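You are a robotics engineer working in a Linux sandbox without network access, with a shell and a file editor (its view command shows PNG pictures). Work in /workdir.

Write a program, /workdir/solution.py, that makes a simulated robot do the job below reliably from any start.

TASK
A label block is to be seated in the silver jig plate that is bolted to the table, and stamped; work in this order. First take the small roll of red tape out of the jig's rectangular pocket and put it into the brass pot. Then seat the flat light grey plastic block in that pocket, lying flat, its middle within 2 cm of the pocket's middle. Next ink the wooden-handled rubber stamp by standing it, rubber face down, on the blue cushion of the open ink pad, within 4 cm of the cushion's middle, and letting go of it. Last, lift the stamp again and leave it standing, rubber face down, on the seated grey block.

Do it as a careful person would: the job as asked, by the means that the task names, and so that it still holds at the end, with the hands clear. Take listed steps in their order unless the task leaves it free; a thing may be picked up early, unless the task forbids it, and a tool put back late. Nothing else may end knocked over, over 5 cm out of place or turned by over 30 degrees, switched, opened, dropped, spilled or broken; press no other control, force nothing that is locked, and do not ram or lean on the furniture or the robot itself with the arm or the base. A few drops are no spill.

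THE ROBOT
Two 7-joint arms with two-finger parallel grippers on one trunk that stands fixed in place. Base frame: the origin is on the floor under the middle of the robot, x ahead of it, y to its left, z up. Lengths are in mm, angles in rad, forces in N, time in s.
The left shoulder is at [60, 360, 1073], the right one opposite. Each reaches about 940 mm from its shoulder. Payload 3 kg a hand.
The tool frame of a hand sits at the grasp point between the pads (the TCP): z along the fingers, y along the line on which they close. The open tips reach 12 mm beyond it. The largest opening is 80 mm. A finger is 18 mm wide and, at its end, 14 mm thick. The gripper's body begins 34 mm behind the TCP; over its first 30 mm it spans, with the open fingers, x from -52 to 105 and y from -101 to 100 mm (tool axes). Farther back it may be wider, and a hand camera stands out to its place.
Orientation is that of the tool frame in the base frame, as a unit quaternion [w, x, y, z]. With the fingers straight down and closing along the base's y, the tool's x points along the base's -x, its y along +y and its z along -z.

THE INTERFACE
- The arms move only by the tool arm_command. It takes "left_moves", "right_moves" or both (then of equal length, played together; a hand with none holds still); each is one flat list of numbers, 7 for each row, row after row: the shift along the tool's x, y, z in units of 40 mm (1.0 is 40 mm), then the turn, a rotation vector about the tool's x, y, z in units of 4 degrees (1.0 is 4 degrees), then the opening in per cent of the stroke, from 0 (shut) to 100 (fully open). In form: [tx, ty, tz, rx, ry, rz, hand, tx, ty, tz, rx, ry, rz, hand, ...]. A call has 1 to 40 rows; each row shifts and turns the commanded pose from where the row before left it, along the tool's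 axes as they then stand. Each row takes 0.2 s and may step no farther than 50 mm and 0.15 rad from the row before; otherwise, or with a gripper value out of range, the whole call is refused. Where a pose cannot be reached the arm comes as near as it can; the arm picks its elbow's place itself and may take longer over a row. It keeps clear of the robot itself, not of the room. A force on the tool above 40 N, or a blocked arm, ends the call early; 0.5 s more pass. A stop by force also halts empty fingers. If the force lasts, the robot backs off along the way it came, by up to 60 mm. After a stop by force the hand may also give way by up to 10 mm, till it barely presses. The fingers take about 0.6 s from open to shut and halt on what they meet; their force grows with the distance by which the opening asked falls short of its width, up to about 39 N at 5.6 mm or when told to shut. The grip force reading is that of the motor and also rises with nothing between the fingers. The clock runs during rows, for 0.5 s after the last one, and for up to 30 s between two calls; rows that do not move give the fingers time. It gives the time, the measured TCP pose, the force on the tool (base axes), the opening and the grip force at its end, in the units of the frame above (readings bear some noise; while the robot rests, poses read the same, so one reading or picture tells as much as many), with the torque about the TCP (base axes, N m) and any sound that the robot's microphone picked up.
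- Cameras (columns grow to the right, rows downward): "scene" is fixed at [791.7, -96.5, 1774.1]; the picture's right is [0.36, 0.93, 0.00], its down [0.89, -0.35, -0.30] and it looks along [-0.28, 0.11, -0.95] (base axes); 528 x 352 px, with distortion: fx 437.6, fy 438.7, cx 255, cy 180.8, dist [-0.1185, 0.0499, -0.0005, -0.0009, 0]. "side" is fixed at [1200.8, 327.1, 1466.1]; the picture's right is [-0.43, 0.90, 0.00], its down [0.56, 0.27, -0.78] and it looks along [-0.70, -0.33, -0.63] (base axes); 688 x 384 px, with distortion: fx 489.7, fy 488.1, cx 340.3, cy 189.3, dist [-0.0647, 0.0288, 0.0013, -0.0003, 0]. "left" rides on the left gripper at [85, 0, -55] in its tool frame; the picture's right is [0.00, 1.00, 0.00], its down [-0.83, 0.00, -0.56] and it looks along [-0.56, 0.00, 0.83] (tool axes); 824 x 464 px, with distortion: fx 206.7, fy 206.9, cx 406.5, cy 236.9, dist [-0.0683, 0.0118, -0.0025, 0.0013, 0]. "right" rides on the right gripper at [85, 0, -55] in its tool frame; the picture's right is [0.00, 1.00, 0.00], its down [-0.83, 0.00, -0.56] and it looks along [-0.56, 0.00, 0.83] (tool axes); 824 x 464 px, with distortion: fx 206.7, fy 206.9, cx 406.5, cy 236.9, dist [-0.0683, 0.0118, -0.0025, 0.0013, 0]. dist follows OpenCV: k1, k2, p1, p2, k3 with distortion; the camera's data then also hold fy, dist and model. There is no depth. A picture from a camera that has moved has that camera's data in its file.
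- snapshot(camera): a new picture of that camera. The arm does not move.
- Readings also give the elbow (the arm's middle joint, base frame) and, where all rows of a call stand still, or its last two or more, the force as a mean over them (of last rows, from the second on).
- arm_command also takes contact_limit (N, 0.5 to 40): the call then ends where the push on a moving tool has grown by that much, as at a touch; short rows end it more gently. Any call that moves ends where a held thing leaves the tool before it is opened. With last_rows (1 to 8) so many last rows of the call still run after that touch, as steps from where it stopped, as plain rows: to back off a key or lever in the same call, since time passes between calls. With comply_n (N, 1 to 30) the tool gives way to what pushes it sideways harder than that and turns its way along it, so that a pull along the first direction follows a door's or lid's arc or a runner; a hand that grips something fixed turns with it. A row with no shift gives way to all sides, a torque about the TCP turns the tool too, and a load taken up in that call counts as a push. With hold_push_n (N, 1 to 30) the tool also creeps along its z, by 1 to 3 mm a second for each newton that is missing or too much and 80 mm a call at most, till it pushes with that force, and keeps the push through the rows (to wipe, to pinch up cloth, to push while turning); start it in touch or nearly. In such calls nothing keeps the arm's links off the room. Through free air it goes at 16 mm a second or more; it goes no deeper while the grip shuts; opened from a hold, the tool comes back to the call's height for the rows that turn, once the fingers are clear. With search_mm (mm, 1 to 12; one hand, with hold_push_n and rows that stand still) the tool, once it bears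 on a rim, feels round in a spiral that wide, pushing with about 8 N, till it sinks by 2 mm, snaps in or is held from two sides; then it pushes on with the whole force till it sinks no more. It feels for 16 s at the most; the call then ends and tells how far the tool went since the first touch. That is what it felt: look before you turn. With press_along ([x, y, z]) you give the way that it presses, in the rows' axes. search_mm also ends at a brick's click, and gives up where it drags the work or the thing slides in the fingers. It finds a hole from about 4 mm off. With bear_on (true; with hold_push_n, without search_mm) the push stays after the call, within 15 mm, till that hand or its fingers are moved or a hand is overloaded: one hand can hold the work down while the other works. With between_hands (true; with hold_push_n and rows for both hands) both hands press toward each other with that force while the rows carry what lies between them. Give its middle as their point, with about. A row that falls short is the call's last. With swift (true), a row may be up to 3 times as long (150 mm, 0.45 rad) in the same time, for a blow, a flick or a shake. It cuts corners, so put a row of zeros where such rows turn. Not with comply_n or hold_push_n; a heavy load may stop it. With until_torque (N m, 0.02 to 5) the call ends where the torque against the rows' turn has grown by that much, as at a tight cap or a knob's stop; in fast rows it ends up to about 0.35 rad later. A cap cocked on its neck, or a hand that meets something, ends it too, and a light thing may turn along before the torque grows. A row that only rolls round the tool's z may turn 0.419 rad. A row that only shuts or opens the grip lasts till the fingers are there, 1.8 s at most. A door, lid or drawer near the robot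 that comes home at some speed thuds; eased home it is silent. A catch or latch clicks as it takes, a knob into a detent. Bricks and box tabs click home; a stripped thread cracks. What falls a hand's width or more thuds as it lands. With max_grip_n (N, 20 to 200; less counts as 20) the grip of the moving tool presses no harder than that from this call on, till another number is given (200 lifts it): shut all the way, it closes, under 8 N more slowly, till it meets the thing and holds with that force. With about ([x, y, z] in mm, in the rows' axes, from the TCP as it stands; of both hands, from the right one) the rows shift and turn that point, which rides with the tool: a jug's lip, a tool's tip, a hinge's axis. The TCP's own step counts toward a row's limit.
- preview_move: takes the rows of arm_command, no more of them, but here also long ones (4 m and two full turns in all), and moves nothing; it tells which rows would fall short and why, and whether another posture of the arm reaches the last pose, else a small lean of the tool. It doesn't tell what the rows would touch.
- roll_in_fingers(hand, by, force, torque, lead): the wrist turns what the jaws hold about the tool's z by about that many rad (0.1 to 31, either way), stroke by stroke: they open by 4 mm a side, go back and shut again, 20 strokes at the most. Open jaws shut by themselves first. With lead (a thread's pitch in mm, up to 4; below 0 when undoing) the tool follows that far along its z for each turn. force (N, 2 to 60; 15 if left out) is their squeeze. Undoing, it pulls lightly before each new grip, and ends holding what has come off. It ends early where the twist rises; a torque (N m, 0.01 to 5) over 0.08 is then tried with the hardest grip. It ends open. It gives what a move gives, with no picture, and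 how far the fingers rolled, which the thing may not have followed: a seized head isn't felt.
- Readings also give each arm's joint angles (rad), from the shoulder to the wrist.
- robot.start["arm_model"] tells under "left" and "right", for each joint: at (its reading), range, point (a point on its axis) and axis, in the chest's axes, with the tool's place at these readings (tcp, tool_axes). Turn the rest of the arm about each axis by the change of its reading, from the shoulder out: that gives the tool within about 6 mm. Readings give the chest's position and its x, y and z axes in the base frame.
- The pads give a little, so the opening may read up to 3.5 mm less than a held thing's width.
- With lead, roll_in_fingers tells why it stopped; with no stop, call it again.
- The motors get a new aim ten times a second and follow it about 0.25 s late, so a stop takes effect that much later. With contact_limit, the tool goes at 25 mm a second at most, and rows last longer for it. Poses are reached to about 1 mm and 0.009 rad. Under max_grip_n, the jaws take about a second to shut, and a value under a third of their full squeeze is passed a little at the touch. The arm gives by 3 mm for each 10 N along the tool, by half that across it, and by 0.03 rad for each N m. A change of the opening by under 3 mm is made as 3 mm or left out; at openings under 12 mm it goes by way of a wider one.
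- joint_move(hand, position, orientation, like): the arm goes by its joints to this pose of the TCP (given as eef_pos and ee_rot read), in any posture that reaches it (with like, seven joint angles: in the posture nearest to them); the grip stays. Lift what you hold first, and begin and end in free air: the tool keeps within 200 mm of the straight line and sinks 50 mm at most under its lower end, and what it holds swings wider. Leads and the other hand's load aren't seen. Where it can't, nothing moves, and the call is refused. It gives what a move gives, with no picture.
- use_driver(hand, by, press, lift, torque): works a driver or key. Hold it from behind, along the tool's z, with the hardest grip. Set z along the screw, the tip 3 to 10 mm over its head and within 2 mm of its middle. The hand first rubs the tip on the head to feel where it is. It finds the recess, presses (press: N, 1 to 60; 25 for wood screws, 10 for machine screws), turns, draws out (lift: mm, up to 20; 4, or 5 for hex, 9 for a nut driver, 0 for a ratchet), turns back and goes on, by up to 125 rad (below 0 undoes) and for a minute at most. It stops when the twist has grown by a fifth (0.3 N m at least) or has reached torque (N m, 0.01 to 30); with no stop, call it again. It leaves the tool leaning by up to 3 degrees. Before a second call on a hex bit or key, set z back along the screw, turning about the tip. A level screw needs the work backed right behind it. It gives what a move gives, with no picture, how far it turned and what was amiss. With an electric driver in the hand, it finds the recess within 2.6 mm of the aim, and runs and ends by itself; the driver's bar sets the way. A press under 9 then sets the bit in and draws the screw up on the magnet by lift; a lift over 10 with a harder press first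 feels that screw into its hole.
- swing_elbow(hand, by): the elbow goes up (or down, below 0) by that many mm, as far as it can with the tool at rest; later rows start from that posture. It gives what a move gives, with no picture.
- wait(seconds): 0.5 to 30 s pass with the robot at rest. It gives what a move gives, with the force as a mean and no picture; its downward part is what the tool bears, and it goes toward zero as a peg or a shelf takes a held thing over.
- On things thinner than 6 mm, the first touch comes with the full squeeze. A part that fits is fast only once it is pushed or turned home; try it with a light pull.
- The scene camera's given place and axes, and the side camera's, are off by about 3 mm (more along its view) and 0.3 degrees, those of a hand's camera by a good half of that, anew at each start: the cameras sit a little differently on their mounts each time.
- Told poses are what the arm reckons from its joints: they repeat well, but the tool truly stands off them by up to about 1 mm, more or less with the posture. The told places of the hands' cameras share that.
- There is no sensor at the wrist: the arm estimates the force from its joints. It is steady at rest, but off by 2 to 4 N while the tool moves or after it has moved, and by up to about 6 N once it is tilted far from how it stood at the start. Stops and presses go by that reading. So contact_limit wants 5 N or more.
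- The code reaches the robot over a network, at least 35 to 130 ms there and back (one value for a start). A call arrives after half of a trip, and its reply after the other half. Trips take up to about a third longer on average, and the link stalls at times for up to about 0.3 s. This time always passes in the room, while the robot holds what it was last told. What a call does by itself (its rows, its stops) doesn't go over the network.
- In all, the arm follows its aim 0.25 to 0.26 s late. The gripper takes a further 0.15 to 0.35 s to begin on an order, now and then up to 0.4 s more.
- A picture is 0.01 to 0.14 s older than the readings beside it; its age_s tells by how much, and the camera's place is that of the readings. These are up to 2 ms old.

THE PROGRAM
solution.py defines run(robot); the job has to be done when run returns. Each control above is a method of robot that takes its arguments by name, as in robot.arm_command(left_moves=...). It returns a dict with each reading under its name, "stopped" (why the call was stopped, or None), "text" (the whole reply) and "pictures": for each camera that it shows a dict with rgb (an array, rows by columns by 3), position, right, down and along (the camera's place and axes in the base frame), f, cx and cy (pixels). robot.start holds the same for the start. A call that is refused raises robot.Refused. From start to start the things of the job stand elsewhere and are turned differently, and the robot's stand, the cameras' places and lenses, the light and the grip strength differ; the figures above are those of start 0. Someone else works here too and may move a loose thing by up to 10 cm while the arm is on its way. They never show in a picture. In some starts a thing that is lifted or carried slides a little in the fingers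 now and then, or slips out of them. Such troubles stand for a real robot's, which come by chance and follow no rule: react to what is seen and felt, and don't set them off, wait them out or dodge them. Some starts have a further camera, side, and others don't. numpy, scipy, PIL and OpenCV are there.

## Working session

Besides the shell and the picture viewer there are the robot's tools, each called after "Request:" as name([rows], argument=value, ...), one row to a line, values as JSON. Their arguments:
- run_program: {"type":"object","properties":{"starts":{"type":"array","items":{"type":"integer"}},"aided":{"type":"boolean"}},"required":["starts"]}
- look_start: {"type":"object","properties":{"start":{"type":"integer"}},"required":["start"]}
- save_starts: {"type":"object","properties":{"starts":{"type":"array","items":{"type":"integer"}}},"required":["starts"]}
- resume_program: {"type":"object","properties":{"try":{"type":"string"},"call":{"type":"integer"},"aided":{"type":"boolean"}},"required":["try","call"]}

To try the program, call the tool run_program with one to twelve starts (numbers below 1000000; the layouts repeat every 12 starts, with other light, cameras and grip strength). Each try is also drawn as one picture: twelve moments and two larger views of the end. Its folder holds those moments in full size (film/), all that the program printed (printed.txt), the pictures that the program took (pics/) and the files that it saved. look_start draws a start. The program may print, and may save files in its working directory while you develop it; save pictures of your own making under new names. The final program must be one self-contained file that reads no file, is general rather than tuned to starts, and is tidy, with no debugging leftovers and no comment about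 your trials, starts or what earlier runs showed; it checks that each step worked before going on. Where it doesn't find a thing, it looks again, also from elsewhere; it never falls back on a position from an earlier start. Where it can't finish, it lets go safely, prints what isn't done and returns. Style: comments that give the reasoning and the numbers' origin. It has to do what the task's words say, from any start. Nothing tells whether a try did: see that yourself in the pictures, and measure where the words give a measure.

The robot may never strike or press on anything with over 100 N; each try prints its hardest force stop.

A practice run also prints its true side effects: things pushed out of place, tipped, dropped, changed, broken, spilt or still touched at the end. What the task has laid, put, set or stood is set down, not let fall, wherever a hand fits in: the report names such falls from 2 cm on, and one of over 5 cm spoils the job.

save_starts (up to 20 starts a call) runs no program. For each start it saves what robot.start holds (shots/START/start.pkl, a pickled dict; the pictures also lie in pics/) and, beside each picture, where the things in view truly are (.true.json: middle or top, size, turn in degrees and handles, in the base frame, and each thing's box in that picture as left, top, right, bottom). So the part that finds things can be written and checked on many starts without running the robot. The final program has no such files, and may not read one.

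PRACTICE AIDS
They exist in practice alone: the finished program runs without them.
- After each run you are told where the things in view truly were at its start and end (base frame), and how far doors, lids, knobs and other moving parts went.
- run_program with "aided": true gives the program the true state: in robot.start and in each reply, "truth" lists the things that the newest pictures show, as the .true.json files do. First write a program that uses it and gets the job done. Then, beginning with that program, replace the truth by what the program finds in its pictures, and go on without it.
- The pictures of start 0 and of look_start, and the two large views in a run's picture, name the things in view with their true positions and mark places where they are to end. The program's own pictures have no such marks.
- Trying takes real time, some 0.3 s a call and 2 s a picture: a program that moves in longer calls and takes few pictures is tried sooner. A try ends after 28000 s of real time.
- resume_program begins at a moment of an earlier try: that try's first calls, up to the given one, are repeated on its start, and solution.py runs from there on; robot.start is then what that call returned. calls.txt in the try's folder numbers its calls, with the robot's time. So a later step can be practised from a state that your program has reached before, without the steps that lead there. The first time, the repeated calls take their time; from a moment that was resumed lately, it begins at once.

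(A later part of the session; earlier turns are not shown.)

```bash
cd /workdir; cat src/f_job.py
```

```text
# ---------------------------------------------------------------- the job

class Job:
    def __init__(self, robot):
        self.robot, self.bench = robot, Bench()
        self.things = self.bench.things
        self.arms = [Arm(robot, 'right'), Arm(robot, 'left')]
        self.cast = colour_cast(robot.start['pictures']['scene'])
        self.busy = None  # the arm that is out over the bench
        self.charted = self.seated = self.inked = False
        self.unseen = []     # what a close look has not found where the scene camera put it
        self.touched = None  # the block as it was thought to lie at a touch that didn't move it

    # -- getting about and looking

    def travel(self, arm, poses):
        """Bring one arm to the first of these poses, in a posture that is good for the others too.

        The other arm is put out of the way first.  Along straight paths the elbow drifts,
        so an empty hand that would end up awkwardly rises and goes by its joints instead.
        """
        if self.busy is not arm:
            self.retire()
        self.busy = arm
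        path, all_round = route(arm, self.bench, poses, spare=float(not arm.held)), self.bench.all_round()
        if not arm.held and not (path and arm.drift(path, all_round) < max(abs(arm.joints[2]) + 0.1, 0.8)):
            # The poses may have shifted a little since they were planned.
            joints = arm.posture_for(poses, all_round) or arm.posture_for(poses, all_round, spare=0.4)
            if not joints:
                arm.fail(poses[0], 'no posture leads there')
            self.rise(arm)
            arm.swing(arm.aloft(poses[0]), joints)
            path = route(arm, self.bench, poses)
        if not path:
            arm.fail(poses[0], 'no way leads there')
        arm.preview(path + poses[1:2])
        arm.move(*path)

    def rise(self, arm):
        """Up to where a move by the joints is safe.  If a joint's stop is in the way, the hand
        leans less or more, or turns, as it goes; failing that, 220 mm over the bench has to do."""
        tops = [arm.aloft(pose_at(arm.pose[:3], arm.pose[3] + spin, *np.clip(lean * arm.pose[4:], -65, 65)))
                for spin, lean in itertools.product((0, 45, -45), (1.0, 0.5, 0.0, 1.5, 2.5))]
        path = next(filter(None, (route(arm, self.bench, [top]) for top in tops)), None)
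        arm.send(arm.rows(path or paths(arm, self.bench, tops[0])[0], 45.0, 7.0))
        if arm.pose[2] < TABLE + 220:
            raise Setback(f'the {arm.side} arm cannot rise')

    def retire(self):
        """The busy arm goes off to its own side, above the cabinet and out of the scene camera's way."""
        if self.busy:
            arm, inward = self.busy, self.bench.inward
            place = arm.shoulder + 400 * heading(inward + 42 * arm.sign)
            self.travel(arm, [arm.wound(pose_at((place[0], place[1], 1150.0), inward + 20 * arm.sign))])
            self.busy = None

    def scene(self):
        picture = self.robot.snapshot(camera='scene')['pictures']['scene']
        return View(picture, self.cast, [part for arm in self.arms for part in arm.body()])

    def begin(self):
        """Get the arms out of the picture, then chart the bench."""
        self.bench.find_top(self.scene())
        for self.busy in self.arms:
            self.busy.set_gap(STROKE)
            self.busy.calibrate()
            self.retire()
        views = [self.scene()] + [arm.view() for arm in self.arms]
        self.bench.find_top(views[0], views[1:])
        missing, shoulders = self.bench.update(views[0], NAMES), [arm.shoulder for arm in self.arms]
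        self.bench.chart_fixtures(views, shoulders)
        if missing:  # till it is found, a thing passes for a fixture
            self.survey()
            self.bench.chart_fixtures(views, shoulders)
        self.charted = True

    def survey(self):
        """Find the things anew; what the scene camera misses, the hands look for."""
        self.retire()
        bench = self.bench
        # The jig is bolted down, so one close look at it is enough; on it the block can't be told from afar.
        settled = {'jig': self.jig_is_sure(), 'block': self.block_on_jig()}
        wanted = [name for name in NAMES if not settled.get(name)]
        missing = bench.update(self.scene(), wanted, ['block'], within=np.inf)
        missing, self.unseen = [name for name in wanted if name in missing + self.unseen], []
        self.seated &= self.block_on_jig()
        left = heading(bench.inward + 90)
        middle = bench.edge - left * (bench.edge @ left) + 130 * heading(bench.inward)
        places = [self.things[name].at for name in (*missing, 'pot', 'jig') if name in self.things]
        for place in places + [middle + offset * left for offset in (0, 250, -250, 500, -500)]:
            if missing and on_map(bench.top, place):
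                with contextlib.suppress(Setback):
                    arm = self.view_from_above((*place[:2], TABLE), 240.0)
                    missing = bench.update(arm.view(), missing, within=np.inf)
        if missing:
            raise Setback(f'the {" and the ".join(missing)} cannot be found')

    def jig_is_sure(self):
        return 'jig' in self.things and self.things['jig'].doubt <= 8

    def block_on_jig(self):
        jig, block = self.things.get('jig'), self.things.get('block')
        return bool(jig and block and jig.covers(block.at, JIG))

    def look(self, arm, *wanted):
        """Refresh what the hand's camera shows.  What is wanted and not there may have been moved or may
        blend with what is behind it, so it is looked for from higher up, and then by the scene camera."""
        view = arm.view()
        others = ['pad', 'pot', 'stamp'] + ['tape'] * (not self.bench.tape_in_pot())
        if arm.held:
            others = [name for name in others if name != arm.held.name]
            arm.check_hold(view)
        missing = self.bench.update(view, wanted, others)
        if missing and arm.slack(shifted(arm.pose, 70 * UP)) > 5:
            arm.move(shifted(arm.pose, 70 * UP))
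            view = arm.view()
            missing = self.bench.update(view, missing)
        if missing:
            missing = self.bench.update(self.scene(), missing)
        if missing:
            self.unseen = missing
            arm.shunned.append(arm.pose)
            raise Setback(f'the {" and the ".join(missing)} is not where it was')
        return view

    def choose(self, options, gap, but=(), arms=None, lift=0.0, then=lambda pose, note: []):
        """The cheapest option that an arm gets down to from `lift` above it, and on from,
        as a plan: (arm, poses, note), the poses being above it, at it, and what follows."""
        obstacles, all_round, options = self.bench.obstacles(but), self.bench.all_round(), list(options)
        found = [(cost, arm, pose, note) for arm in arms or self.arms
                 for cost, pose, note in ranked(arm, arm.pose, options, gap, obstacles, spread=40.0)]
        for _, arm, pose, note in sorted(found, key=cost_of)[:30]:
            poses = [shifted(pose, lift * UP), pose, *then(pose, note)]
            if route(arm, self.bench, poses) if arm.held else arm.posture_for(poses, all_round):
                return arm, poses, note
        raise Setback('no pose of a hand is free and in reach')

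    def view_from_above(self, point, height=190.0):
        """Bring a camera over a point; gives its arm."""
        arm, poses, _ = self.choose(views_from_above(point + height * UP), STROKE)
        self.travel(arm, poses)
        return arm

    def hover_over(self, plan, *needed):
        """Go above the planned pose and look; plan anew till the plan holds at close range.

        Between two equally good plans the pictures' noise decides, so a plan
        that was made from close by stands for as long as nothing has moved.
        """
        arm, poses, note = plan()
        for attempt in range(4):
            self.travel(arm, poses)
            before, held = dict(self.things), arm.held
            self.look(arm, *needed)
            steady = (attempt > 0 and arm.held is held
                      and all(apart(thing.at, self.things[name].at) < 4 for name, thing in before.items()))
            new_arm, new_poses, new_note = plan()
            change = new_poses[0] - poses[0]
            alike = (new_arm is arm and np.linalg.norm(change[:3]) < 20 and np.abs(change[3:]).max() < 10
                     and route(arm, self.bench, new_poses))
            if alike or not steady:
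                arm, poses, note = new_arm, new_poses, new_note
            if alike or steady:
                arm.move(poses[0])
                return arm, poses[1], note
        raise Setback('things do not stay where they are')

    # -- the tape and the stamp: picking up and setting down

    def beneath(self, point):
        """The flat things in or on which a point is."""
        return [key for key, size in (('jig', JIG), ('pad', CUSHION), ('block', BLOCK))
                if self.things[key].covers(point, size)]

    def plan_transfer(self, name, grips, places, target):
        """The best (arm, poses, hold) for a grip after which there is also a place, or None."""
        thing = self.things[name]
        here = self.bench.obstacles(but=[name, *self.beneath(thing.parts()[-1].mean(axis=0))])  # the ring or the knob
        there = self.bench.obstacles(but=[name, *target])
        plans, best, grips = [], np.inf, list(grips(thing))
        for arm in self.arms:
            for cost, pose, held in ranked(arm, arm.pose, grips, opening_for(grips[0][2]), here, spread=np.inf):
                if cost > best + 10:
                    break
                for extra, end, _ in ranked(arm, pose, places(held), opening_for(held), there)[:4]:
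                    best = min(best, cost + extra)
                    plans.append((cost + extra, arm, pose, held, end))
        all_round = self.bench.all_round()
        for _, arm, pose, held, end in sorted(plans, key=cost_of)[:80]:
            above = shifted(pose, HOVER * UP)
            poses = [above, pose, above, shifted(end, HOVER * UP), end]
            if arm.posture_for(poses, all_round):
                return arm, poses, held
        return None

    def spots_toward(self, name, start, goal):
        """(cost, place) of bare places on the way to a goal, from which one arm can go on to it."""
        spots = [(cost + 0.05 * (apart(spot, start) + apart(spot, goal))
                  + min(stretch(arm, spot, 850) + stretch(arm, goal, REACH[name]) for arm in self.arms), spot)
                 for cost, spot in self.bench.free_spots(name)
                 if min(apart(arm.shoulder, spot) for arm in self.arms) < 850]
        return sorted(spots, key=cost_of)[:40]

    def rests_for(self, thing, grips, spots, goal):
        """(cost, pose) of the thing lying as it does on one of the spots, where
        a hand can give it one of the grips, best a hand that also reaches the goal."""
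        obstacles = self.bench.obstacles(but=[thing.name])
        for (cost, spot), yaw in itertools.product(spots, range(0, 360, 30)):
            axes = turn('z', yaw) @ thing.axes
            body = np.vstack(SHAPES[thing.name]) @ axes.T
            low, high = body.min(axis=0), body.max(axis=0)
            rest = Thing(thing.name, spot - (*(low + high)[:2] / 2, low[2]), axes)
            options = list(grips(rest))
            costs = [option[0] + stretch(arm, goal, REACH[thing.name]) for arm in self.arms
                     for option in ranked(arm, arm.pose, options, opening_for(options[0][2]), obstacles, 0.0)]
            if costs and (apart(rest.at, thing.at) > 40 or yaw and not thing.upright):
                yield cost + min(costs), rest

    def stands_for_tape(self, spots):
        tape = self.things['tape']
        standing = Thing('tape', tape.at, turn('x', 90)) if tape.upright else tape
        return list(self.rests_for(standing, grips_on_standing_tape, spots, self.things['pot'].at))

    def ways_for(self, name, goal, places):
        """(grips, places, what is at those places) for the tape or the stamp, the most direct first.

        Where it can't go to its goal in one grip (the tape lies flat, or no arm reaches both ends) it is
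        stood on a bare place on the way.  Where it has fallen badly it is first laid somewhere better.
        """
        thing, at = self.things[name], self.things[goal].at
        spots = self.spots_toward(name, thing.at, at)
        if name == 'stamp':
            grips = grips_on_standing_stamp if thing.upright else grips_on_lying_stamp
            for grips in (grips, grips_askew_on_stamp) if thing.upright else (grips,):
                yield grips, places, self.beneath(at)
                yield grips, lambda held: places_on_bench(held, spots), []
        else:
            grips = grips_on_flat_tape if thing.upright else grips_on_standing_tape
            if not thing.upright:
                yield grips, places, [goal]
            stands = self.stands_for_tape(spots)
            yield grips, lambda held: places_on_edge(held, stands), []
        if name == 'tape' or not thing.upright:
            rests = list(self.rests_for(thing, grips, spots[::2], at))
            yield grips_anyhow, lambda held: places_like(held, rests), []

    def transfer(self, name, goal, places):
        """Take the tape or the stamp a step toward its goal."""
        def plan():
            for grips, way, target in self.ways_for(name, goal, places):
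                found = self.plan_transfer(name, grips, way, target)
                if found:
                    return found[0], found[1], (found[2], way, target)
            raise NoGrip(f'no hand can take the {name} on')

        try:
            arm, pose, (held, way, target) = self.hover_over(plan, name)
        except NoGrip:
            # It is dragged only once tight grips have been tried too.  A standing stamp would tip over.
            if self.bench.margin > TIGHT or name == 'stamp' and self.things[name].upright:
                raise
            arm = self.draw_out(name)
        else:
            self.pick(arm, pose, held)
            self.set_down(arm, way, target)
        self.look(arm, name)

    def plan_draw(self, name):
        """A press on a thing, and the best free shift of 60 mm: away from what is tall, and toward an arm."""
        thing = self.things[name]
        but = [name, *self.beneath(thing.at)]
        obstacles, points = self.bench.obstacles(but), np.vstack(thing.parts())
        middle, shares = points.mean(axis=0), np.linspace(0, 1, 5)

        def free(body, shift, margin):  # no tighter on the way than at its start
            rooms = [obstacles.clearance(body + share * shift) for share in shares]
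            return min(rooms) >= min(rooms[0], margin) - CELL and rooms[-1] > 0

        shifts = [(min(stretch(arm, middle + shift, 850) for arm in self.arms)
                   - 0.2 * obstacles.clearance((middle + shift + 40 * UP)[None]), shift)
< truncated lines 282-375 >
...):
            return [obstacles.clearance(face @ turn('z', start.yaw + share * wrap(end.yaw - start.yaw)).T
                                        + (start.at + share * (end.at - start.at)) * (1, 1, 0))
                    for share in np.linspace(0, 1, 9)]

        for legs in ([block, goal], [block, corner, goal]):
            rooms = [value for start, end in zip(legs, legs[1:]) for value in room(start, end)]
            if rooms[-1] > 0 and min(rooms) >= min(rooms[0], 10) - CELL - 0.5:  # no tighter than it lies now
                return max(12 - rooms[-1], 0) + 10 * len(legs), legs[1]
        return None

    def ways_to_take(self, stations, ways):
        """Of the stations (cost, the block overhanging, its next pose on the way there) and the ways to lay
        it, the pairs that one arm can join, the best first: (next pose, hand, poses to lay it, rest)."""
        bench, options = self.bench, []
        obstacles, all_round = bench.obstacles(but=['block']), bench.all_round()
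        for (price, goal, leg), (cost, hand, laying, rest) in itertools.product(stations, ways):
            taking = Scoop(hand.arm, hand.side, bench.inward, 25).taking(goal.at)
            slack = min(hand.arm.slack(pose) for pose in taking)
            if slack > 15 and obstacles.clearance(placed(hand_points(40), taking[4])) > obstacles.margin:
                failures = sum(apart(taking[0], pose) < 40 for pose in hand.arm.shunned)
                total = price + cost + 0.2 * max(80 - slack, 0) + 60 * failures
                options.append((total, taking, leg, hand, laying, rest))
        return ((leg, hand, laying, rest) for _, taking, leg, hand, laying, rest in sorted(options, key=cost_of)[:60]
                if hand.arm.posture_for(taking + laying, all_round))

    def station(self):
        """Choose where on the front edge the block is to overhang; gives the best of `ways_to_take`."""
        bench, block = self.bench, self.things['block']
        obstacles, inward = bench.obstacles(but=['block']), heading(bench.inward)
        axes = turn('z', block.yaw + wrap(bench.inward + 90 - block.yaw, 180))
        foot = block.at + inward * (BLOCK[1] / 2 - Scoop.OVERHANG - bench.from_edge(block.at))
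        edge = [Thing('block', (*(foot + offset * axes[:, 0])[:2], TABLE), axes) for offset in range(-600, 610, 10)]
        edge = [goal for goal in edge if on_map(bench.inside, goal.at + 100 * inward) > 65]  # not over either end
        legs = [(goal, self.slides_to(goal, obstacles)) for goal in edge]
        stations = [(leg[0] + 0.1 * apart(goal.at, foot), goal, leg[1]) for goal, leg in legs if leg]
        for ways in self.ways_for_block(edge):
            for way in self.ways_to_take(stations, ways):
                return way
        raise Setback('the block has no free way to the edge')

    def plan_press(self, goal, spot, angles=range(0, 360, 30)):
        """Both fingertips on the block about a spot, so that they can go on with it to a goal."""
        block, obstacles = self.things['block'], self.bench.obstacles(but=['block', 'jig'])
        options = []
        for cost, pose, gap in presses_on(block, spot, angles):
            change = hand_for(in_hand(block, pose), goal.at, goal.axes) - pose
            change[3] = wrap(change[3])
            if min(obstacles.clearance(placed(hand_points(gap), pose + share * change))
                   for share in np.linspace(0, 1, 6)) > obstacles.margin:
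                options.append((cost, pose, (gap, change)))
        return self.choose(options, 40, ['block', 'jig'], lift=HOVER, then=lambda pose, note: [pose + note[1]])

    def probe(self, *aim):
        """Bring the fingertips down to where the block's top is thought to be, and 5 mm lower.
        Gives the arm, its pose for the block at the goal, and whether it has touched."""
        needed = [] if self.block_on_jig() else ['block']
        arm, pose, (gap, change) = self.hover_over(lambda: self.plan_press(*aim), *needed)
        arm.set_gap(gap)
        arm.move(shifted(pose, 25 * UP))
        return arm, pose + change, arm.feel(shifted(pose, (min(change[2], 0) - 5) * UP))

    def press(self, *aim):
        arm, end, touched = self.probe(*aim)
        if not touched:
            del self.things['block']
            raise Setback('the fingers did not meet the block')
        return arm, end

    def rub(self, arm, *poses):
        """From a touch, go through the poses on the level and lift off.  Aiming 2.5 mm lower makes the
        arm press with about 7 N; the pads hold the block better than the bench or the jig does, so it
        goes along.  A stop by force only cuts this short, since the block is checked afterwards."""
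        level = [pose_at((*pose[:2], arm.pose[2] - 2.5), *pose[3:]) for pose in (arm.pose, *poses)]
        stopped = arm.send(arm.rows(level, 5.0, 3.0))
        if stopped and 'blocked' in stopped:
            arm.fail(poses[-1], stopped)
        arm.move(shifted(arm.pose, 30 * UP), step=15.0)

    def slide(self, goal):
        """Draw the block toward a goal, pressing on the half that stays on the bench."""
        block, spot = self.things['block'], (0.0, 8 * np.sign(goal.axes[:, 1] @ heading(self.bench.inward)))
        for _ in range(2):
            try:
                self.plan_press(goal, spot)
                break
            except Setback:  # no one hand gets all the way, so half of it will do
                goal = Thing('block', (block.at + goal.at) / 2, turn('z', wrap(block.yaw - goal.yaw) / 2) @ goal.axes)
        arm, end = self.press(goal, spot)
        # Till the fingers were on it someone may have moved it, and from there it could go over the edge.
        # So it has to be seen in its place under the hand, or to have been there at the touch before too.
        block = self.things['block']
        if self.bench.block_in_place(arm.view()) or self.touched and apart(self.touched.at, block.at) < 6:
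            self.rub(arm, end)
            self.things['block'], self.touched = Thing('block', goal.at, goal.axes, doubt=15.0), None
        else:
            arm.move(shifted(arm.pose, 30 * UP), step=15.0)
            self.touched = block

    def bring_block_to_edge(self):
        """The block is as wide as the hand opens and too flat to take from above,
        so it is drawn over the bench's edge to be taken by its faces."""
        bench = self.bench
        for _ in range(8):
            block = self.things['block']
            above = block.at + max(30 - bench.from_edge(block.at), 0) * heading(bench.inward)
            view = self.look(self.view_from_above(above), 'block')
            block = self.things['block']
            if apart(block.at, above) > 40:  # it has been moved, and is seen aslant
                continue
            if not bench.fit_edge(view, block.at, 200.0, 25.0) and bench.from_edge(block.at) < 60:
                raise Setback('the edge of the bench is not in sight')
            goal, *way = self.station()
            if (abs(bench.from_edge(block.at) + Scoop.OVERHANG - BLOCK[1] / 2) < 3
                    and apart(goal.at, block.at) < 12 and abs(wrap(goal.yaw - block.yaw)) < 3):
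                return way
            self.slide(goal)
        raise Setback('the block does not follow the fingers')

    def scoop(self, arm, side, laying):
        """Take the overhanging block by its faces.  The fingers slope by 25 degrees, which keeps
        the wrist above the bench; the lower one tips the block up to that slope before they shut."""
        block = self.things['block']
        hand = Scoop(arm, side, self.bench.inward + wrap(block.yaw + 90 - self.bench.inward, 180), 25)
        above, beside, before, under, grip, away = taking = hand.taking(block.at)
        arm.set_gap(40.0)
        self.travel(arm, taking + laying)
        arm.preview([beside, before, under, grip, away])
        arm.move(beside, before, step=20.0)
        taken = not arm.feel(under, 8.0) and not arm.feel(grip, 10.0)
        if taken:
            arm.set_gap(0.0)
            taken = abs(arm.gap - BLOCK[2]) < 4
        if not taken:
            arm.set_gap(40.0)
            if arm.pose[2] > under[2] + 8:  # let the block down first
                arm.move(under, step=8.0)
            arm.move(before, beside, above, step=8.0)
            raise Setback('the fingers did not get hold of the block')
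        arm.held = Thing('block', (0, BLOCK[2] / 2, TIP - Scoop.BITE + BLOCK[1] / 2), turn('x', 90))
        arm.move(away, step=10.0)

    def lay(self, arm, poses):
        _, down, *arc, out, away = poses
        self.travel(arm, poses)
        arm.feel(shifted(down, -5 * UP))
        arm.held = None
        arm.set_gap(48.0)
        for pose in arc:
            arm.feel(pose)
        arm.move(shifted(arm.pose, (out - arc[-1])[:3]), step=4.0)
        arm.move(away, step=20.0)

    def fetch_block(self):
        if not self.jig_is_sure():
            self.look(self.view_from_above(self.things['jig'].at), 'jig')
        hand, laying, rest = self.bring_block_to_edge()
        self.scoop(hand.arm, hand.side, laying)
        try:
            self.lay(hand.arm, laying)
        finally:
            if not hand.arm.held:  # laid or slipped: it counts as there till it is seen or felt not to be
                self.things['block'] = rest

    def pocket(self, block):
        """The block's pose when seated."""
        jig = self.things['jig']
        return Thing('block', jig.at + POCKET[2] * UP, turn('z', block.yaw + wrap(jig.yaw - block.yaw, 180)), 15.0)

    def settle_block(self):
        """Feel whether the block has sunk into the pocket; if not, see where it lies and slide it there.

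        The fingertips stand near opposite corners of the pocket.  While an edge of the block is
        on the rim, one of them is 3 to 5 mm higher; a touch tells the height to 1 mm.
        """
        corners = (0.0, 0.0), (60, 120, 240, 300)
        for _ in range(3):
            goal = self.things['block'] = self.pocket(self.things['block'])
            arm, end, _ = self.probe(goal, *corners)
            self.seated = abs(arm.pose[2] - end[2]) < 1.8
            arm.move(shifted(arm.pose, 30 * UP), step=15.0)
            if self.seated:
                return
            self.things['block'] = self.bench.find_on_jig(self.view_from_above(goal.at).view())
            goal = self.pocket(self.things['block'])
            arm, end = self.press(goal, *corners)
            # To the pocket and round about it, by the picture's error; once it has sunk, the fingers pass over it.
            self.rub(arm, *[end + [*goal.axes @ (x, y, 0), twist, 0, 0] for x, y, twist in (
                (0, 0, 0), (0, 3, 0), (3, 3, 1.5), (3, -3, -1.5), (-3, -3, 1.5), (-3, 3, -1.5), (0, 0, 0))])
        raise Setback('the block does not sink into the pocket')

    # -- the whole

    def stands_on(self, base, size):
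        """Whether the stamp stands there with its rubber, 32 mm wide, inside the edges."""
        stamp, base = self.things.get('stamp'), self.things.get(base)
        return bool(stamp and base and stamp.upright and base.covers(stamp.at, size, -14))

    def still_to_do(self):
        steps = (('putting the tape into the pot', self.bench.tape_in_pot()),
                 ('seating the block in the jig', self.seated),
                 ('inking the stamp', self.inked),
                 ('standing the stamp on the block', self.seated and self.stands_on('block', BLOCK)))
        return [name for name, done in steps if not done]

    def step(self):
        """Do the next thing that is still to do."""
        things = self.things
        if not self.bench.tape_in_pot():
            self.transfer('tape', 'pot', lambda held: places_in_pot(held, things['pot']))
        elif not self.block_on_jig():
            self.fetch_block()
        elif not self.seated:
            self.settle_block()
        elif not self.inked:
            self.transfer('stamp', 'pad', lambda held: places_on_face(held, things['pad'], CUSHION))
            self.inked = self.stands_on('pad', CUSHION)
        else:
            self.transfer('stamp', 'block', lambda held: places_on_face(held, things['block'], BLOCK))

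    def put_away(self, arm):
        """Set down what a hand still holds: the block where it came from, the others on a bare place."""
        name = arm.held.name
        if name == 'block':
            hand = Scoop(arm, 1 if arm.pose[5] < 0 else -1, self.bench.inward, 45)
            self.lay(arm, hand.laying(self.things['block'].at + Scoop.OVERHANG * hand.forward))
        elif name == 'tape':
            stands = self.stands_for_tape(self.spots_toward(name, arm.pose, arm.pose))
            self.set_down(arm, lambda held: places_on_edge(held, stands), [])
        else:
            spots = self.spots_toward(name, arm.pose, arm.pose)
            self.set_down(arm, lambda held: places_on_bench(held, spots), [])

    def back_off(self):
        """After a setback: set down what is still held, lift the hand clear and open it."""
        arm = self.busy
        if not arm:
            return
        for _ in range(2):
            if arm.held:
                with contextlib.suppress(Setback):
                    self.put_away(arm)
        arm.held = None
        arm.set_gap(arm.opening)
        # What no plan was left for, or has slid and hangs in the fingers anyhow: straight down till it rests.
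        if arm.opening == 0 and arm.gap > 4:
            arm.send(arm.rows([pose_at((*arm.pose[:2], TABLE), *arm.pose[3:])], 4.0, 2.0), contact_limit=6.0)
            arm.set_gap(min(arm.gap + 15, STROKE))
        along = axes_of(arm.pose)[:, 2]
        out = shifted(arm.pose, -25 * along * (along[2] > -0.8))  # fingers that lie low may be under something
        arm.send(arm.rows([out, shifted(out, 60 * UP)], 15.0, 7.0))
        arm.set_gap(STROKE)


def run(robot):
    job, unsure, stuck = Job(robot), True, 0
    for _ in range(60):  # the job has about seven steps; the rest is for setbacks
        try:
            if unsure:
                job.back_off()
                if not job.charted:
                    job.begin()
                job.survey()
                if not job.still_to_do():
                    break
            job.step()
            stuck = 0
            unsure = not job.still_to_do()  # the end is checked on a fresh look, with the hands away
        except Exception as setback:  # whatever went wrong, the hand must not be left where it is
            print(f'A setback: {setback}.')
            unsure, stuck = True, 0 if isinstance(setback, Slip) else stuck + 1
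            if stuck == 10:
                break
        job.bench.margin = MARGIN if stuck < 2 else TIGHT
    if job.still_to_do():
        with contextlib.suppress(Setback):
            job.back_off()
    with contextlib.suppress(Setback):
        job.retire()
    left = job.still_to_do()
    print(f'Not done: {"; ".join(left)}.' if left else 'All done.')
```

```bash
cd /workdir; for s in 3020 3021; do echo "=== $s"; sed -n '/DROP/,$p' runs/044_start$s/log.txt | grep -v "hop \|> survey\|see\[[0-9]*\]$" | cut -c1-130 ; done
```

```text
=== 3020
DROP near jig [ 683. -189.]
A setback: test drop.
      true stamp [ 757. -155.  796.] yaw -137 tilt 89  [115]
    see[115] MISSING ['stamp']
    see[118] | stamp e[0.9 2.2] -4.2d ±8 LYING
  > transfer [118] t=198 stamp pad
    see[123] | stamp e[ 3.3 -1.2] -0.5d ±7 LYING
    see[126] | stamp e[ 1.6 -2. ] 0.2d ±8 LYING
  > pick [127] t=219 right [ 775.7 -176.9  801.5  113.2   35.     0. ]
  > set_down [131] t=227 right
      true stamp [677. -75. 844.] yaw -148 tilt 2  [134]
    hold stamp  err [-1.9 -0.5  1.6] tilt 0 true 2
    touch [136] short by [-0.  -0.1 14. ]
      true stamp [678. -75. 819.] yaw -148 tilt 0  [139]
    see[139] | stamp e[ 2.8 -0.2] -0.2d ±6
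  > transfer [139] t=237 stamp pad
    see[146] | stamp e[0.8 0.4] -0.2d ±6
  > pick [147] t=257 left [678.8 -74.6 840.   30.    0.    0. ]
DROP near pad [699. 163.]
A setback: test drop.
      true stamp [770. 146. 796.] yaw 70 tilt 89  [163]
    see[163] | pad e[-0.8 -2.8] 0.5d ±12 | stamp e[ 0.4 -4.6] -0.3d ±12 LYING
  > transfer [163] t=286 stamp pad
A setback: no hand can take the stamp on.
    see[164] | pad e[-1.1 -2.1] -0.3d ±12 | stamp e[ 0.3 -4.3] -0.3d ±12 LYING
  > transfer [164] t=286 stamp pad
A setback: no hand can take the stamp on.
  > transfer [165] t=286 stamp pad
  > draw_out [165] t=286 stamp
    see[168] | stamp e[-133.8  -71.6] 23.6d ±5 LYING
    see[171] MISSING ['stamp']
    see[173] MISSING ['stamp']
    see[174] | stamp e[ 0.3 -4.2] -0.5d ±12 LYING
    see[177] | stamp e[ 0.1 -0.6] 1.3d ±6 LYING
    touch [180] short by [ 0.2 -0.5 24.4]
    rub dz -1.9 by [ -0.2 -59.5   0.3]
      true stamp [771.  88. 796.] yaw 72 tilt 89  [185]
    see[185] | stamp e[-1.1 -0.7] 0.9d ±6 LYING
  > transfer [185] t=325 stamp pad
    see[188] MISSING ['stamp']
    see[190] | stamp e[0.5 1.4] -1.4d ±7 LYING
  > pick [191] t=337 left [ 791.7   81.8  800.4 -179.4  -15.     0. ]
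  > set_down [195] t=345 left
      true stamp [621. -28. 819.] yaw -78 tilt 87  [198]
    hold stamp  err [-0.1 -1.7  2. ] tilt 89 true 87
    touch [200] short by [ 0.4 -0.7 13.1]
      true stamp [622. -30. 796.] yaw -77 tilt 89  [203]
    see[203] | stamp e[-1.7 -0.7] -0.6d ±6 LYING
  > transfer [203] t=358 stamp pad
    see[208] | stamp e[-1.   2.1] -0.1d ±5 LYING
  > pick [209] t=372 left [ 594.2  -32.5  801.3 -187.1  -45.     0. ]
  > set_down [213] t=380 left
      true stamp [695. 221. 858.] yaw 40 tilt 3  [216]
    hold stamp  err [-1.9  0.1  0.6] tilt 0 true 3
    see[216] | pad e[-3.3  2.1] -0.2d ±5
    touch [218] short by [ 0.1 -0.2 13.6]
      true stamp [695. 222. 833.] yaw 40 tilt 0  [221]
    see[221] | stamp e[-0.6 -1.3] 0.8d ±5
  > transfer [221] t=392 stamp block
    see[226] | stamp e[-5.8  2.2] 35.4d ±5
    see[229] | stamp e[-1.1  0.1] -4.2d ±6
    see[234] | stamp e[-3.9  1. ] 26.8d ±5
  > pick [235] t=420 left [691.1 223.  854.  -30.   45.    0. ]
DROP near pad [681. 325.]
A setback: test drop.
      true stamp [662. 330. 799.] yaw -108 tilt 99  [253]
    see[253] | stamp e[-3.7 -2.1] 83.3d ±12
  > transfer [253] t=452 stamp block
    see[256] MISSING ['stamp']
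    see[258] | stamp e[-0.1  0.8] -0.9d ±7 LYING
A setback: no hand can take the stamp on.
    see[264] | stamp e[-3.4 -2.1] 84.0d ±12
  > transfer [264] t=471 stamp block
    see[267] MISSING ['stamp']
    see[269] | stamp e[-0.3  1.4] 0.5d ±7 LYING
A setback: no hand can take the stamp on.
    see[275] | stamp e[-3.3 -2.5] 86.2d ±12
  > transfer [275] t=490 stamp block
    see[278] MISSING ['stamp']
    see[280] | stamp e[ 6.1 -5.9] 74.8d ±7
  > pick [281] t=502 left [668.1 324.1 840.   15.   30.    0. ]
A setback: the fingers did not close on the stamp.
  > transfer [291] t=519 stamp block
    see[294] | stamp e[0.4 1.3] 1.0d ±6 LYING
  > draw_out [294] t=527 stamp
    see[297] | stamp e[-0.   1.3] 1.6d ±6 LYING
    touch [300] short by [ 0.1  1.1 32.2]
    rub dz 5.9 by [-30.1  50.8   0.1]
      true stamp [633. 379. 799.] yaw -108 tilt 99  [305]
      true pad [699. 276. 794.] yaw 45 tilt 0  [305]
    see[305] | pad e[-3.4  0.1] -0.6d ±7 | stamp e[-0.4 -0. ] 0.2d ±6 LYING
  > transfer [305] t=545 stamp block
    see[310] | stamp e[-0.7 -0.6] -1.7d ±8 LYING
  > pick [311] t=557 left [608.  388.3 801.5 -39.7  35.    0. ]
  > set_down [315] t=565 left
      STOP 317 stopped in row 8 (left hand): the held thing left the tool; the commanded pose is now the measured one
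A setback: the stamp slipped out of the fingers.
      true stamp [608. 264. 825.] yaw -134 tilt 14  [323]
    see[323] | stamp e[3.4 2.8] -7.9d ±12
  > transfer [323] t=576 stamp block
    see[326] | stamp e[-1.9 -5.9] -6.1d ±6
  > pick [327] t=589 left [606.1 258.1 840.  -90.   30.    0. ]
DROP near pad [650. 218.]
A setback: test drop.
      true stamp [643. 266. 805.] yaw -46 tilt 73  [345]
      true pad [703. 280. 794.] yaw 41 tilt 0  [345]
    see[345] | stamp e[-0.3 -0.6] -1.5d ±12 LYING
  > transfer [345] t=619 stamp block
    see[348] | stamp e[0.7 1.3] 0.3d ±5 LYING
A setback: no hand can take the stamp on.
  > transfer [354] t=638 stamp block
A setback: no hand can take the stamp on.
  > transfer [355] t=638 stamp block
    see[358] | stamp e[0.2 0.9] -1.3d ±5 LYING
    see[361] | stamp e[-0.1  0.6] 0.1d ±5 LYING
  > pick [362] t=656 left [622.5 246.9 803.2  44.1 -15.    0. ]
  > set_down [366] t=664 left
      STOP 368 stopped in row 7 (left hand): the held thing left the tool; the commanded pose is now the measured one
A setback: the stamp slipped out of the fingers.
      true stamp [609. 200. 796.] yaw -104 tilt 89  [374]
    see[374] | stamp e[-0.1 -3.5] -2.0d ±12 LYING
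  > transfer [374] t=676 stamp block
    see[377] | stamp e[ 22.9 -11.5] 15.0d ±6 LYING
    see[380] | stamp e[ 32.5 -11.1] 20.9d ±5 LYING
    see[383] | stamp e[-1.  -0.1] -2.3d ±5 LYING
    see[386] | stamp e[ 22.6 -11.8] 16.4d ±6 LYING
A setback: things do not stay where they are.
    see[392] | stamp e[-0.7 -3.3] -2.3d ±12 LYING
  > transfer [392] t=710 stamp block
      MODEL [ 12.  19.   7. 146.  13. -15. -12.] [ 18.  19.  -1. 146.   0. -15.   0.]
    see[395] | stamp e[ 22.2 -12.4] 15.1d ±6 LYING
    see[398] | stamp e[ 31.4 -10. ] 27.4d ±5 LYING
    see[401] | stamp e[-1.4 -0. ] -1.8d ±5 LYING
    see[404] | stamp e[ 22.7 -12. ] 15.2d ±6 LYING
A setback: things do not stay where they are.
    see[412] | stamp e[-0.1 -3.6] -2.2d ±12 LYING
  > transfer [412] t=746 stamp block
    see[415] | stamp e[ 23.2 -12.5] 16.7d ±6 LYING
    see[418] | stamp e[34.1 -9.1] 30.8d ±5 LYING
    see[421] | stamp e[-1.4  0. ] -1.3d ±5 LYING
    see[424] | stamp e[ 21.4 -11.9] 17.1d ±6 LYING
A setback: things do not stay where they are.
    see[430] | stamp e[-0.5 -3.5] -2.6d ±12 LYING
  > transfer [430] t=782 stamp block
    see[433] | stamp e[ 1.3 -0.9] -2.6d ±5 LYING
  > pick [434] t=794 left [579.6 208.2 801.3 -16.6  15.    0. ]
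  > set_down [438] t=802 left
      true stamp [630. -59. 820.] yaw -105 tilt 89  [441]
    hold stamp  err [ 0.7 -1.3 -0. ] tilt 89 true 89
    touch [443] short by [ 0.8  0.9 11.3]
      true stamp [630. -56. 796.] yaw -105 tilt 89  [446]
    see[446] | stamp e[-0.1 -0.5] -0.7d ±5 LYING
  > transfer [446] t=812 stamp block
    see[455] | stamp e[ 0.4 -0.7] -0.9d ±5 LYING
  > pick [456] t=832 right [655.9 -63.9 801.5 -15.9 -35.    0. ]
  > set_down [460] t=840 right
      true stamp [ 660. -250.  866.] yaw -110 tilt 2  [463]
    hold stamp  err [-0.5 -0.2  0.4] tilt 0 true 2
    touch [465] short by [-0.4  0.1 12.9]
      true stamp [ 661. -250.  841.] yaw -110 tilt 0  [468]
    see[468] | stamp e[ 0.5 -1.2] 10.4d ±5
All done.
END t 864.2 calls 476 cpu 163
=== 3021
DROP near pad [727. 338.]
A setback: test drop.
      true stamp [712. 328. 824.] yaw -5 tilt 2  [119]
      true pad [660. 273. 794.] yaw -56 tilt 0  [119]
    see[119] | stamp e[-7.4 -0.7] -4.8d ±12
  > transfer [119] t=229 stamp pad
    see[124] | stamp e[3.4 1.2] 0.7d ±6
    see[127] | stamp e[ 2.4 -0.2] 0.4d ±6
  > pick [128] t=241 left [714.4 327.8 840.    0.    0.    0. ]
DROP near jig [ 684. -150.]
A setback: test drop.
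      true stamp [ 730. -116.  819.] yaw 38 tilt 0  [146]
    see[146] | stamp e[-5.8 -2.8] -0.1d ±11
  > transfer [146] t=271 stamp pad
    see[149] | stamp e[-2.  -0.8] 0.2d ±6
  > pick [150] t=284 left [ 728.  -116.8  840.   -30.    15.     0. ]
DROP near pad [735. 303.]
A setback: test drop.
      true stamp [709. 329. 801.] yaw -95 tilt 93  [166]
    see[166] | stamp e[-9.3 -4. ] -0.6d ±12 LYING
  > transfer [166] t=311 stamp pad
A setback: no hand can take the stamp on.
    see[167] | pad e[-5.6 -6.2] 1.2d ±12 | stamp e[-9.3 -3.7] -1.2d ±12 LYING
  > transfer [167] t=311 stamp pad
A setback: no hand can take the stamp on.
  > transfer [168] t=311 stamp pad
  > draw_out [168] t=311 stamp
A setback: no hand gets to the stamp.
  > transfer [169] t=311 stamp pad
  > draw_out [169] t=311 stamp
A setback: no hand gets to the stamp.
    see[170] | stamp e[-9.2 -3.7] -1.8d ±12 LYING
  > transfer [170] t=311 stamp pad
  > draw_out [170] t=311 stamp
A setback: no hand gets to the stamp.
    see[171] | pad e[-5.2 -6.8] 0.1d ±12
  > transfer [171] t=311 stamp pad
  > draw_out [171] t=311 stamp
    see[174] | stamp e[ 1.9 -1.2] -1.7d ±6 LYING
    see[177] | stamp e[ 0.3 -1.4] -0.3d ±5 LYING
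A setback: no hand gets to the stamp.
  > transfer [183] t=340 stamp pad
  > draw_out [183] t=340 stamp
A setback: no hand gets to the stamp.
  > transfer [184] t=340 stamp pad
  > draw_out [184] t=340 stamp
A setback: no hand gets to the stamp.
  > transfer [185] t=340 stamp pad
  > draw_out [185] t=340 stamp
A setback: no hand gets to the stamp.
  > transfer [186] t=340 stamp pad
  > draw_out [186] t=340 stamp
A setback: no hand gets to the stamp.
Not done: inking the stamp; standing the stamp on the block.
END t 340.5 calls 186 cpu 55
```

```bash
cd /workdir; sed -n 265,380p src/f_job.py
```

```text
            self.pick(arm, pose, held)
            self.set_down(arm, way, target)
        self.look(arm, name)

    def plan_draw(self, name):
        """A press on a thing, and the best free shift of 60 mm: away from what is tall, and toward an arm."""
        thing = self.things[name]
        but = [name, *self.beneath(thing.at)]
        obstacles, points = self.bench.obstacles(but), np.vstack(thing.parts())
        middle, shares = points.mean(axis=0), np.linspace(0, 1, 5)

        def free(body, shift, margin):  # no tighter on the way than at its start
            rooms = [obstacles.clearance(body + share * shift) for share in shares]
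            return min(rooms) >= min(rooms[0], margin) - CELL and rooms[-1] > 0

        shifts = [(min(stretch(arm, middle + shift, 850) for arm in self.arms)
                   - 0.2 * obstacles.clearance((middle + shift + 40 * UP)[None]), shift)
                  for shift in (60 * heading(angle) for angle in YAWS)
                  if free(points, shift, 10) and on_map(self.bench.inside, middle + shift) > 60]
        for _, shift in sorted(shifts, key=cost_of):
            options = [(cost, pose, shift) for cost, pose in presses_on_top(thing)
                       if free(placed(hand_points(0), pose), shift, 20)]
            with contextlib.suppress(Setback):
                return self.choose(options, 0, but, lift=HOVER, then=lambda pose, shift: [shifted(pose, shift)])
        raise Setback(f'no hand gets to the {name}')

    def draw_out(self, name):
        """A grip needs room for the gripper's width, a press does not; gives the arm that has done it."""
        arm, pose, shift = self.hover_over(lambda: self.plan_draw(name), name)
        arm.set_gap(0.0)
        if not arm.feel(pose_at((*pose[:2], TABLE + 20), *pose[3:])):
            arm.fail(pose, f'it did not meet the {name}')
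        self.rub(arm, shifted(pose, shift))
        self.things[name] = Thing(name, self.things[name].at + shift, self.things[name].axes, doubt=30.0)
        arm.move(shifted(arm.pose, 40 * UP))
        arm.set_gap(STROKE)
        return arm

    def pick(self, arm, pose, held):
        arm.set_gap(opening_for(held))
        if arm.feel(pose, 10.0):
            arm.fail(pose, f'it met something on its way down to the {held.name}')
        arm.set_gap(0.0)
        if abs(arm.gap - grip_width(held)) > 6:
            arm.set_gap(opening_for(held))
            raise Setback(f'the fingers did not close on the {held.name}')
        arm.held = held
        arm.move(shifted(arm.pose, 20 * UP), step=10.0)

    def set_down(self, arm, places, target):
        name = arm.held.name
        # Over the pot the tape has to clear the rim; elsewhere it is kept close to where it goes.
        height = POT_HEIGHT + 12 if 'pot' in target else 25.0
        needed = [key for key in target if key in ('pot', 'pad')]

        def plan():
            return self.choose(places(arm.held), opening_for(arm.held), [name, *target], [arm], height)

        for _ in range(3):
            _, pose, _ = self.hover_over(plan, *needed)
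            arm.feel(shifted(pose, -12 * UP))
            if arm.pose[2] < pose[2] + 16:  # it may have slid out of the fingers by as much
                break
            arm.shunned.append(pose)
            arm.move(shifted(pose, height * UP), step=15.0)
        else:
            raise Setback(f'the {name} catches on something on its way down')
        held, arm.held = arm.held, None
        self.things[name] = in_room(held, arm.pose)
        self.things[name].doubt = 8.0
        arm.set_gap(arm.gap + 7 if 'pot' in target else opening_for(held))
        arm.move(shifted(arm.pose, max(height, HOVER) * UP), step=15.0)

    # -- the block

    def ways_to_lay(self, rest, forwards):
        """(cost, hand, poses, rest) for laying the block to rest there, the fingers pointing one of these ways.

        A slope of 45 degrees lets it down most gently; the wrist's stop or the bench may ask for more.
        """
        obstacles = self.bench.obstacles(but=['block'], with_top=True)
        for arm, side, forward, slope in itertools.product(self.arms, (1, -1), forwards, (45, 54, 62)):
            hand = Scoop(arm, side, forward, slope)
            # The pocket is 4 mm wider than the block: its far edge goes down 3.5 mm from the wall.
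            poses = hand.laying(rest.at - 1.5 * hand.forward)
            if (arm.slack(poses[0]) > 0 and min(obstacles.clearance(placed(HAND, pose)) for pose in poses) > 5
                    and arm.posture_for(poses, obstacles)):
                yield (abs(forward - forwards[0]) / 6 + slope - 45 + 10 * (side != arm.sign)
                       + max(40 - arm.slack(poses[0]), 0)), hand, poses, rest

    def ways_for_block(self, edge):
        """Lists of ways to lay the block, the best first.  It goes into the pocket, from before the jig or from
        behind it; failing that, to a bare place by the edge, 30 mm in, from which it can be taken anew."""
        block, inward = self.things['block'], self.bench.inward
        forward = inward + wrap(self.things['jig'].yaw + 90 - inward, 180)
        ways = list(self.ways_to_lay(self.pocket(block), (forward, forward + 180)))
        yield ways
        obstacles = self.bench.obstacles(but=['block'])
        for goal in edge[::4]:
            rest = Thing('block', goal.at + (Scoop.OVERHANG + 30) * heading(inward), goal.axes, 15.0)
            if (obstacles.clearance(np.vstack(goal.parts() + rest.parts())) > 20
                    and next(self.ways_to_take([(0.0, goal, goal)], ways), None)):
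                yield list(self.ways_to_lay(rest, [inward]))

    def slides_to(self, goal, obstacles):
        """The first leg of a free way for the block: straight, or else along the edge first.  Or None."""
        block, left = self.things['block'], heading(self.bench.inward + 90)
        corner = Thing('block', block.at + left * ((goal.at - block.at) @ left), goal.axes)
        face = SHAPES['block'][0] * (1, 1, 0)

        def room(start, end):
            return [obstacles.clearance(face @ turn('z', start.yaw + share * wrap(end.yaw - start.yaw)).T
                                        + (start.at + share * (end.at - start.at)) * (1, 1, 0))
                    for share in np.linspace(0, 1, 9)]

        for legs in ([block, goal], [block, corner, goal]):
```

```bash
cd /workdir; for s in 3016; do echo "=== $s"; sed -n '/DROP/,$p' runs/044_start$s/log.txt | grep -v "hop \|> survey\|see\[[0-9]*\]$" | cut -c1-130 | head -100 ; done
```

```text
=== 3016
DROP near jig [ 709. -127.]
A setback: test drop.
      true stamp [ 721. -104.  807.] yaw -47 tilt 80  [138]
    see[138] | stamp e[-2.9 -4.7] 2.1d ±14 LYING
  > transfer [138] t=266 stamp pad
    see[141] | stamp e[ 0.3 -1.1] -1.1d ±5 LYING
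  > pick [142] t=278 right [743.4 -85.3 801.4  41.9   0.    0. ]
    touch [144] short by [ 0.1 -0.5  5.6]
A setback: the right arm does not get through: it met something on its way down to the stamp.
  > transfer [150] t=294 stamp pad
    see[153] | stamp e[0.1 1.4] -1.1d ±5 LYING
  > pick [154] t=307 left [ 741.   -84.8  804.3 -138.1  -30.     0. ]
    touch [156] short by [ 1.  -0.4  5.1]
A setback: the left arm does not get through: it met something on its way down to the stamp.
  > transfer [162] t=324 stamp pad
    see[165] | stamp e[ 0.2 -1.1] -1.5d ±5 LYING
  > pick [166] t=336 right [743.5 -85.4 801.4  41.5   0.    0. ]
    touch [168] short by [ 0.6 -0.3  5.8]
A setback: the right arm does not get through: it met something on its way down to the stamp.
  > transfer [174] t=352 stamp pad
    see[177] | stamp e[0.1 1. ] -1.5d ±5 LYING
  > pick [178] t=366 left [ 741.1  -85.3  804.3 -138.5  -30.     0. ]
    touch [180] short by [ 0.7 -1.4  5. ]
A setback: the left arm does not get through: it met something on its way down to the stamp.
  > transfer [186] t=382 stamp pad
    see[189] | stamp e[ 0.3 -1.2] -1.8d ±5 LYING
  > pick [190] t=394 right [743.6 -85.6 801.4  41.2   0.    0. ]
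    touch [192] short by [0.5 0.2 5.9]
A setback: the right arm does not get through: it met something on its way down to the stamp.
  > transfer [198] t=410 stamp pad
    see[201] | stamp e[0.4 1. ] -1.8d ±5 LYING
  > pick [202] t=422 left [ 741.5  -85.3  804.3 -138.8  -30.     0. ]
    touch [204] short by [ 0.3 -0.5  5.1]
A setback: the left arm does not get through: it met something on its way down to the stamp.
  > transfer [210] t=439 stamp pad
  > draw_out [210] t=439 stamp
    see[213] | stamp e[-0.5 -0.6] -0.2d ±6 LYING
    see[216] | stamp e[ 1.4 -1.8] -3.1d ±6 LYING
    see[219] | stamp e[ 1.4 -1.4] -2.1d ±6 LYING
    touch [222] short by [ 0.2  0.4 32.5]
    rub dz 6.1 by [-0.2 59.6 -0.1]
      true stamp [ 723. -103.  804.] yaw -46 tilt 74  [227]
    see[227] | stamp e[ 1.8 -2.1] -1.7d ±5 LYING
  > transfer [227] t=471 stamp pad
A setback: no hand can take the stamp on.
  > transfer [233] t=483 stamp pad
A setback: no hand can take the stamp on.
  > transfer [234] t=483 stamp pad
  > draw_out [234] t=483 stamp
    see[237] | stamp e[ 0.9 -3.2] -3.9d ±6 LYING
    see[240] | stamp e[ 1.5 -2.8] -2.9d ±6 LYING
    touch [243] short by [-0.6  0.2 24.8]
    rub dz -1.6 by [ 0.6 59.8  0.2]
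      true stamp [724. -76. 796.] yaw -50 tilt 89  [248]
    see[248] | stamp e[ 1.8 -2.1] -0.8d ±5 LYING
  > transfer [248] t=514 stamp pad
    see[251] | stamp e[ 3.  -1.2] -1.0d ±5 LYING
  > pick [252] t=520 right [736.9 -40.9 799.4 129.    0.    0. ]
  > set_down [256] t=528 right
      true stamp [671. -34. 804.] yaw -111 tilt 89  [259]
    hold stamp moved [-5.3 -0.  18.7] -29.4d err [ 0.8 -1.  -1. ] tilt 89 true 89
      true stamp [679.  98. 805.] yaw 11 tilt 93  [262]
    hold stamp  err [-0.1 -1.7 15.2] tilt 89 true 93
    touch [264] short by [-0.2  0.4 26.6]
      true stamp [678. 100. 796.] yaw 6 tilt 89  [267]
    see[267] | stamp e[ 3.1 -0.1] 0.0d ±5 LYING
  > transfer [267] t=542 stamp pad
    see[272] | stamp e[0.3 2.3] -0.0d ±5 LYING
  > pick [273] t=560 left [ 679.6   75.   801.3 -104.   -45.     0. ]
  > set_down [277] t=569 left
      true stamp [712. 304. 862.] yaw 22 tilt 5  [280]
    hold stamp  err [-1.6  2.4 -3.8] tilt 0 true 5
    see[280] | pad e[-1.9  7.9] 0.5d ±5
    touch [282] short by [ 0.3  0.1 10.7]
      true stamp [713. 312. 833.] yaw 19 tilt 0  [285]
    see[285] | stamp e[-2.1  6. ] 3.8d ±5
  > transfer [285] t=580 stamp block
    see[288] | stamp e[-3.8  4.6] 6.1d ±5
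  > pick [289] t=588 left [709.2 316.6 854.  -45.   45.    0. ]
DROP near pad [708. 274.]
A setback: test drop.
      true stamp [721. 267. 802.] yaw 41 tilt 108  [305]
    see[305] | stamp e[ 319.8 -583.8] 59.2d ±17
  > transfer [305] t=613 stamp block
A setback: no hand can take the stamp on.
    see[306] MISSING ['stamp']
    see[309] MISSING ['stamp']
    see[314] MISSING ['stamp']
    see[319] MISSING ['stamp']
    see[324] | stamp e[  23.2 -120. ] -79.6d ±6 LYING
  > transfer [324] t=662 stamp block
A setback: no hand can take the stamp on.
    see[330] MISSING ['stamp']
    see[333] MISSING ['stamp']
    see[336] | stamp e[ 3.9 -3.9] 1.8d ±7 LYING
  > transfer [336] t=682 stamp block
  > draw_out [336] t=682 stamp
    see[341] MISSING ['stamp']
    see[343] | stamp e[ 17.9 -24.6] 87.4d ±8
A setback: no hand gets to the stamp.
```

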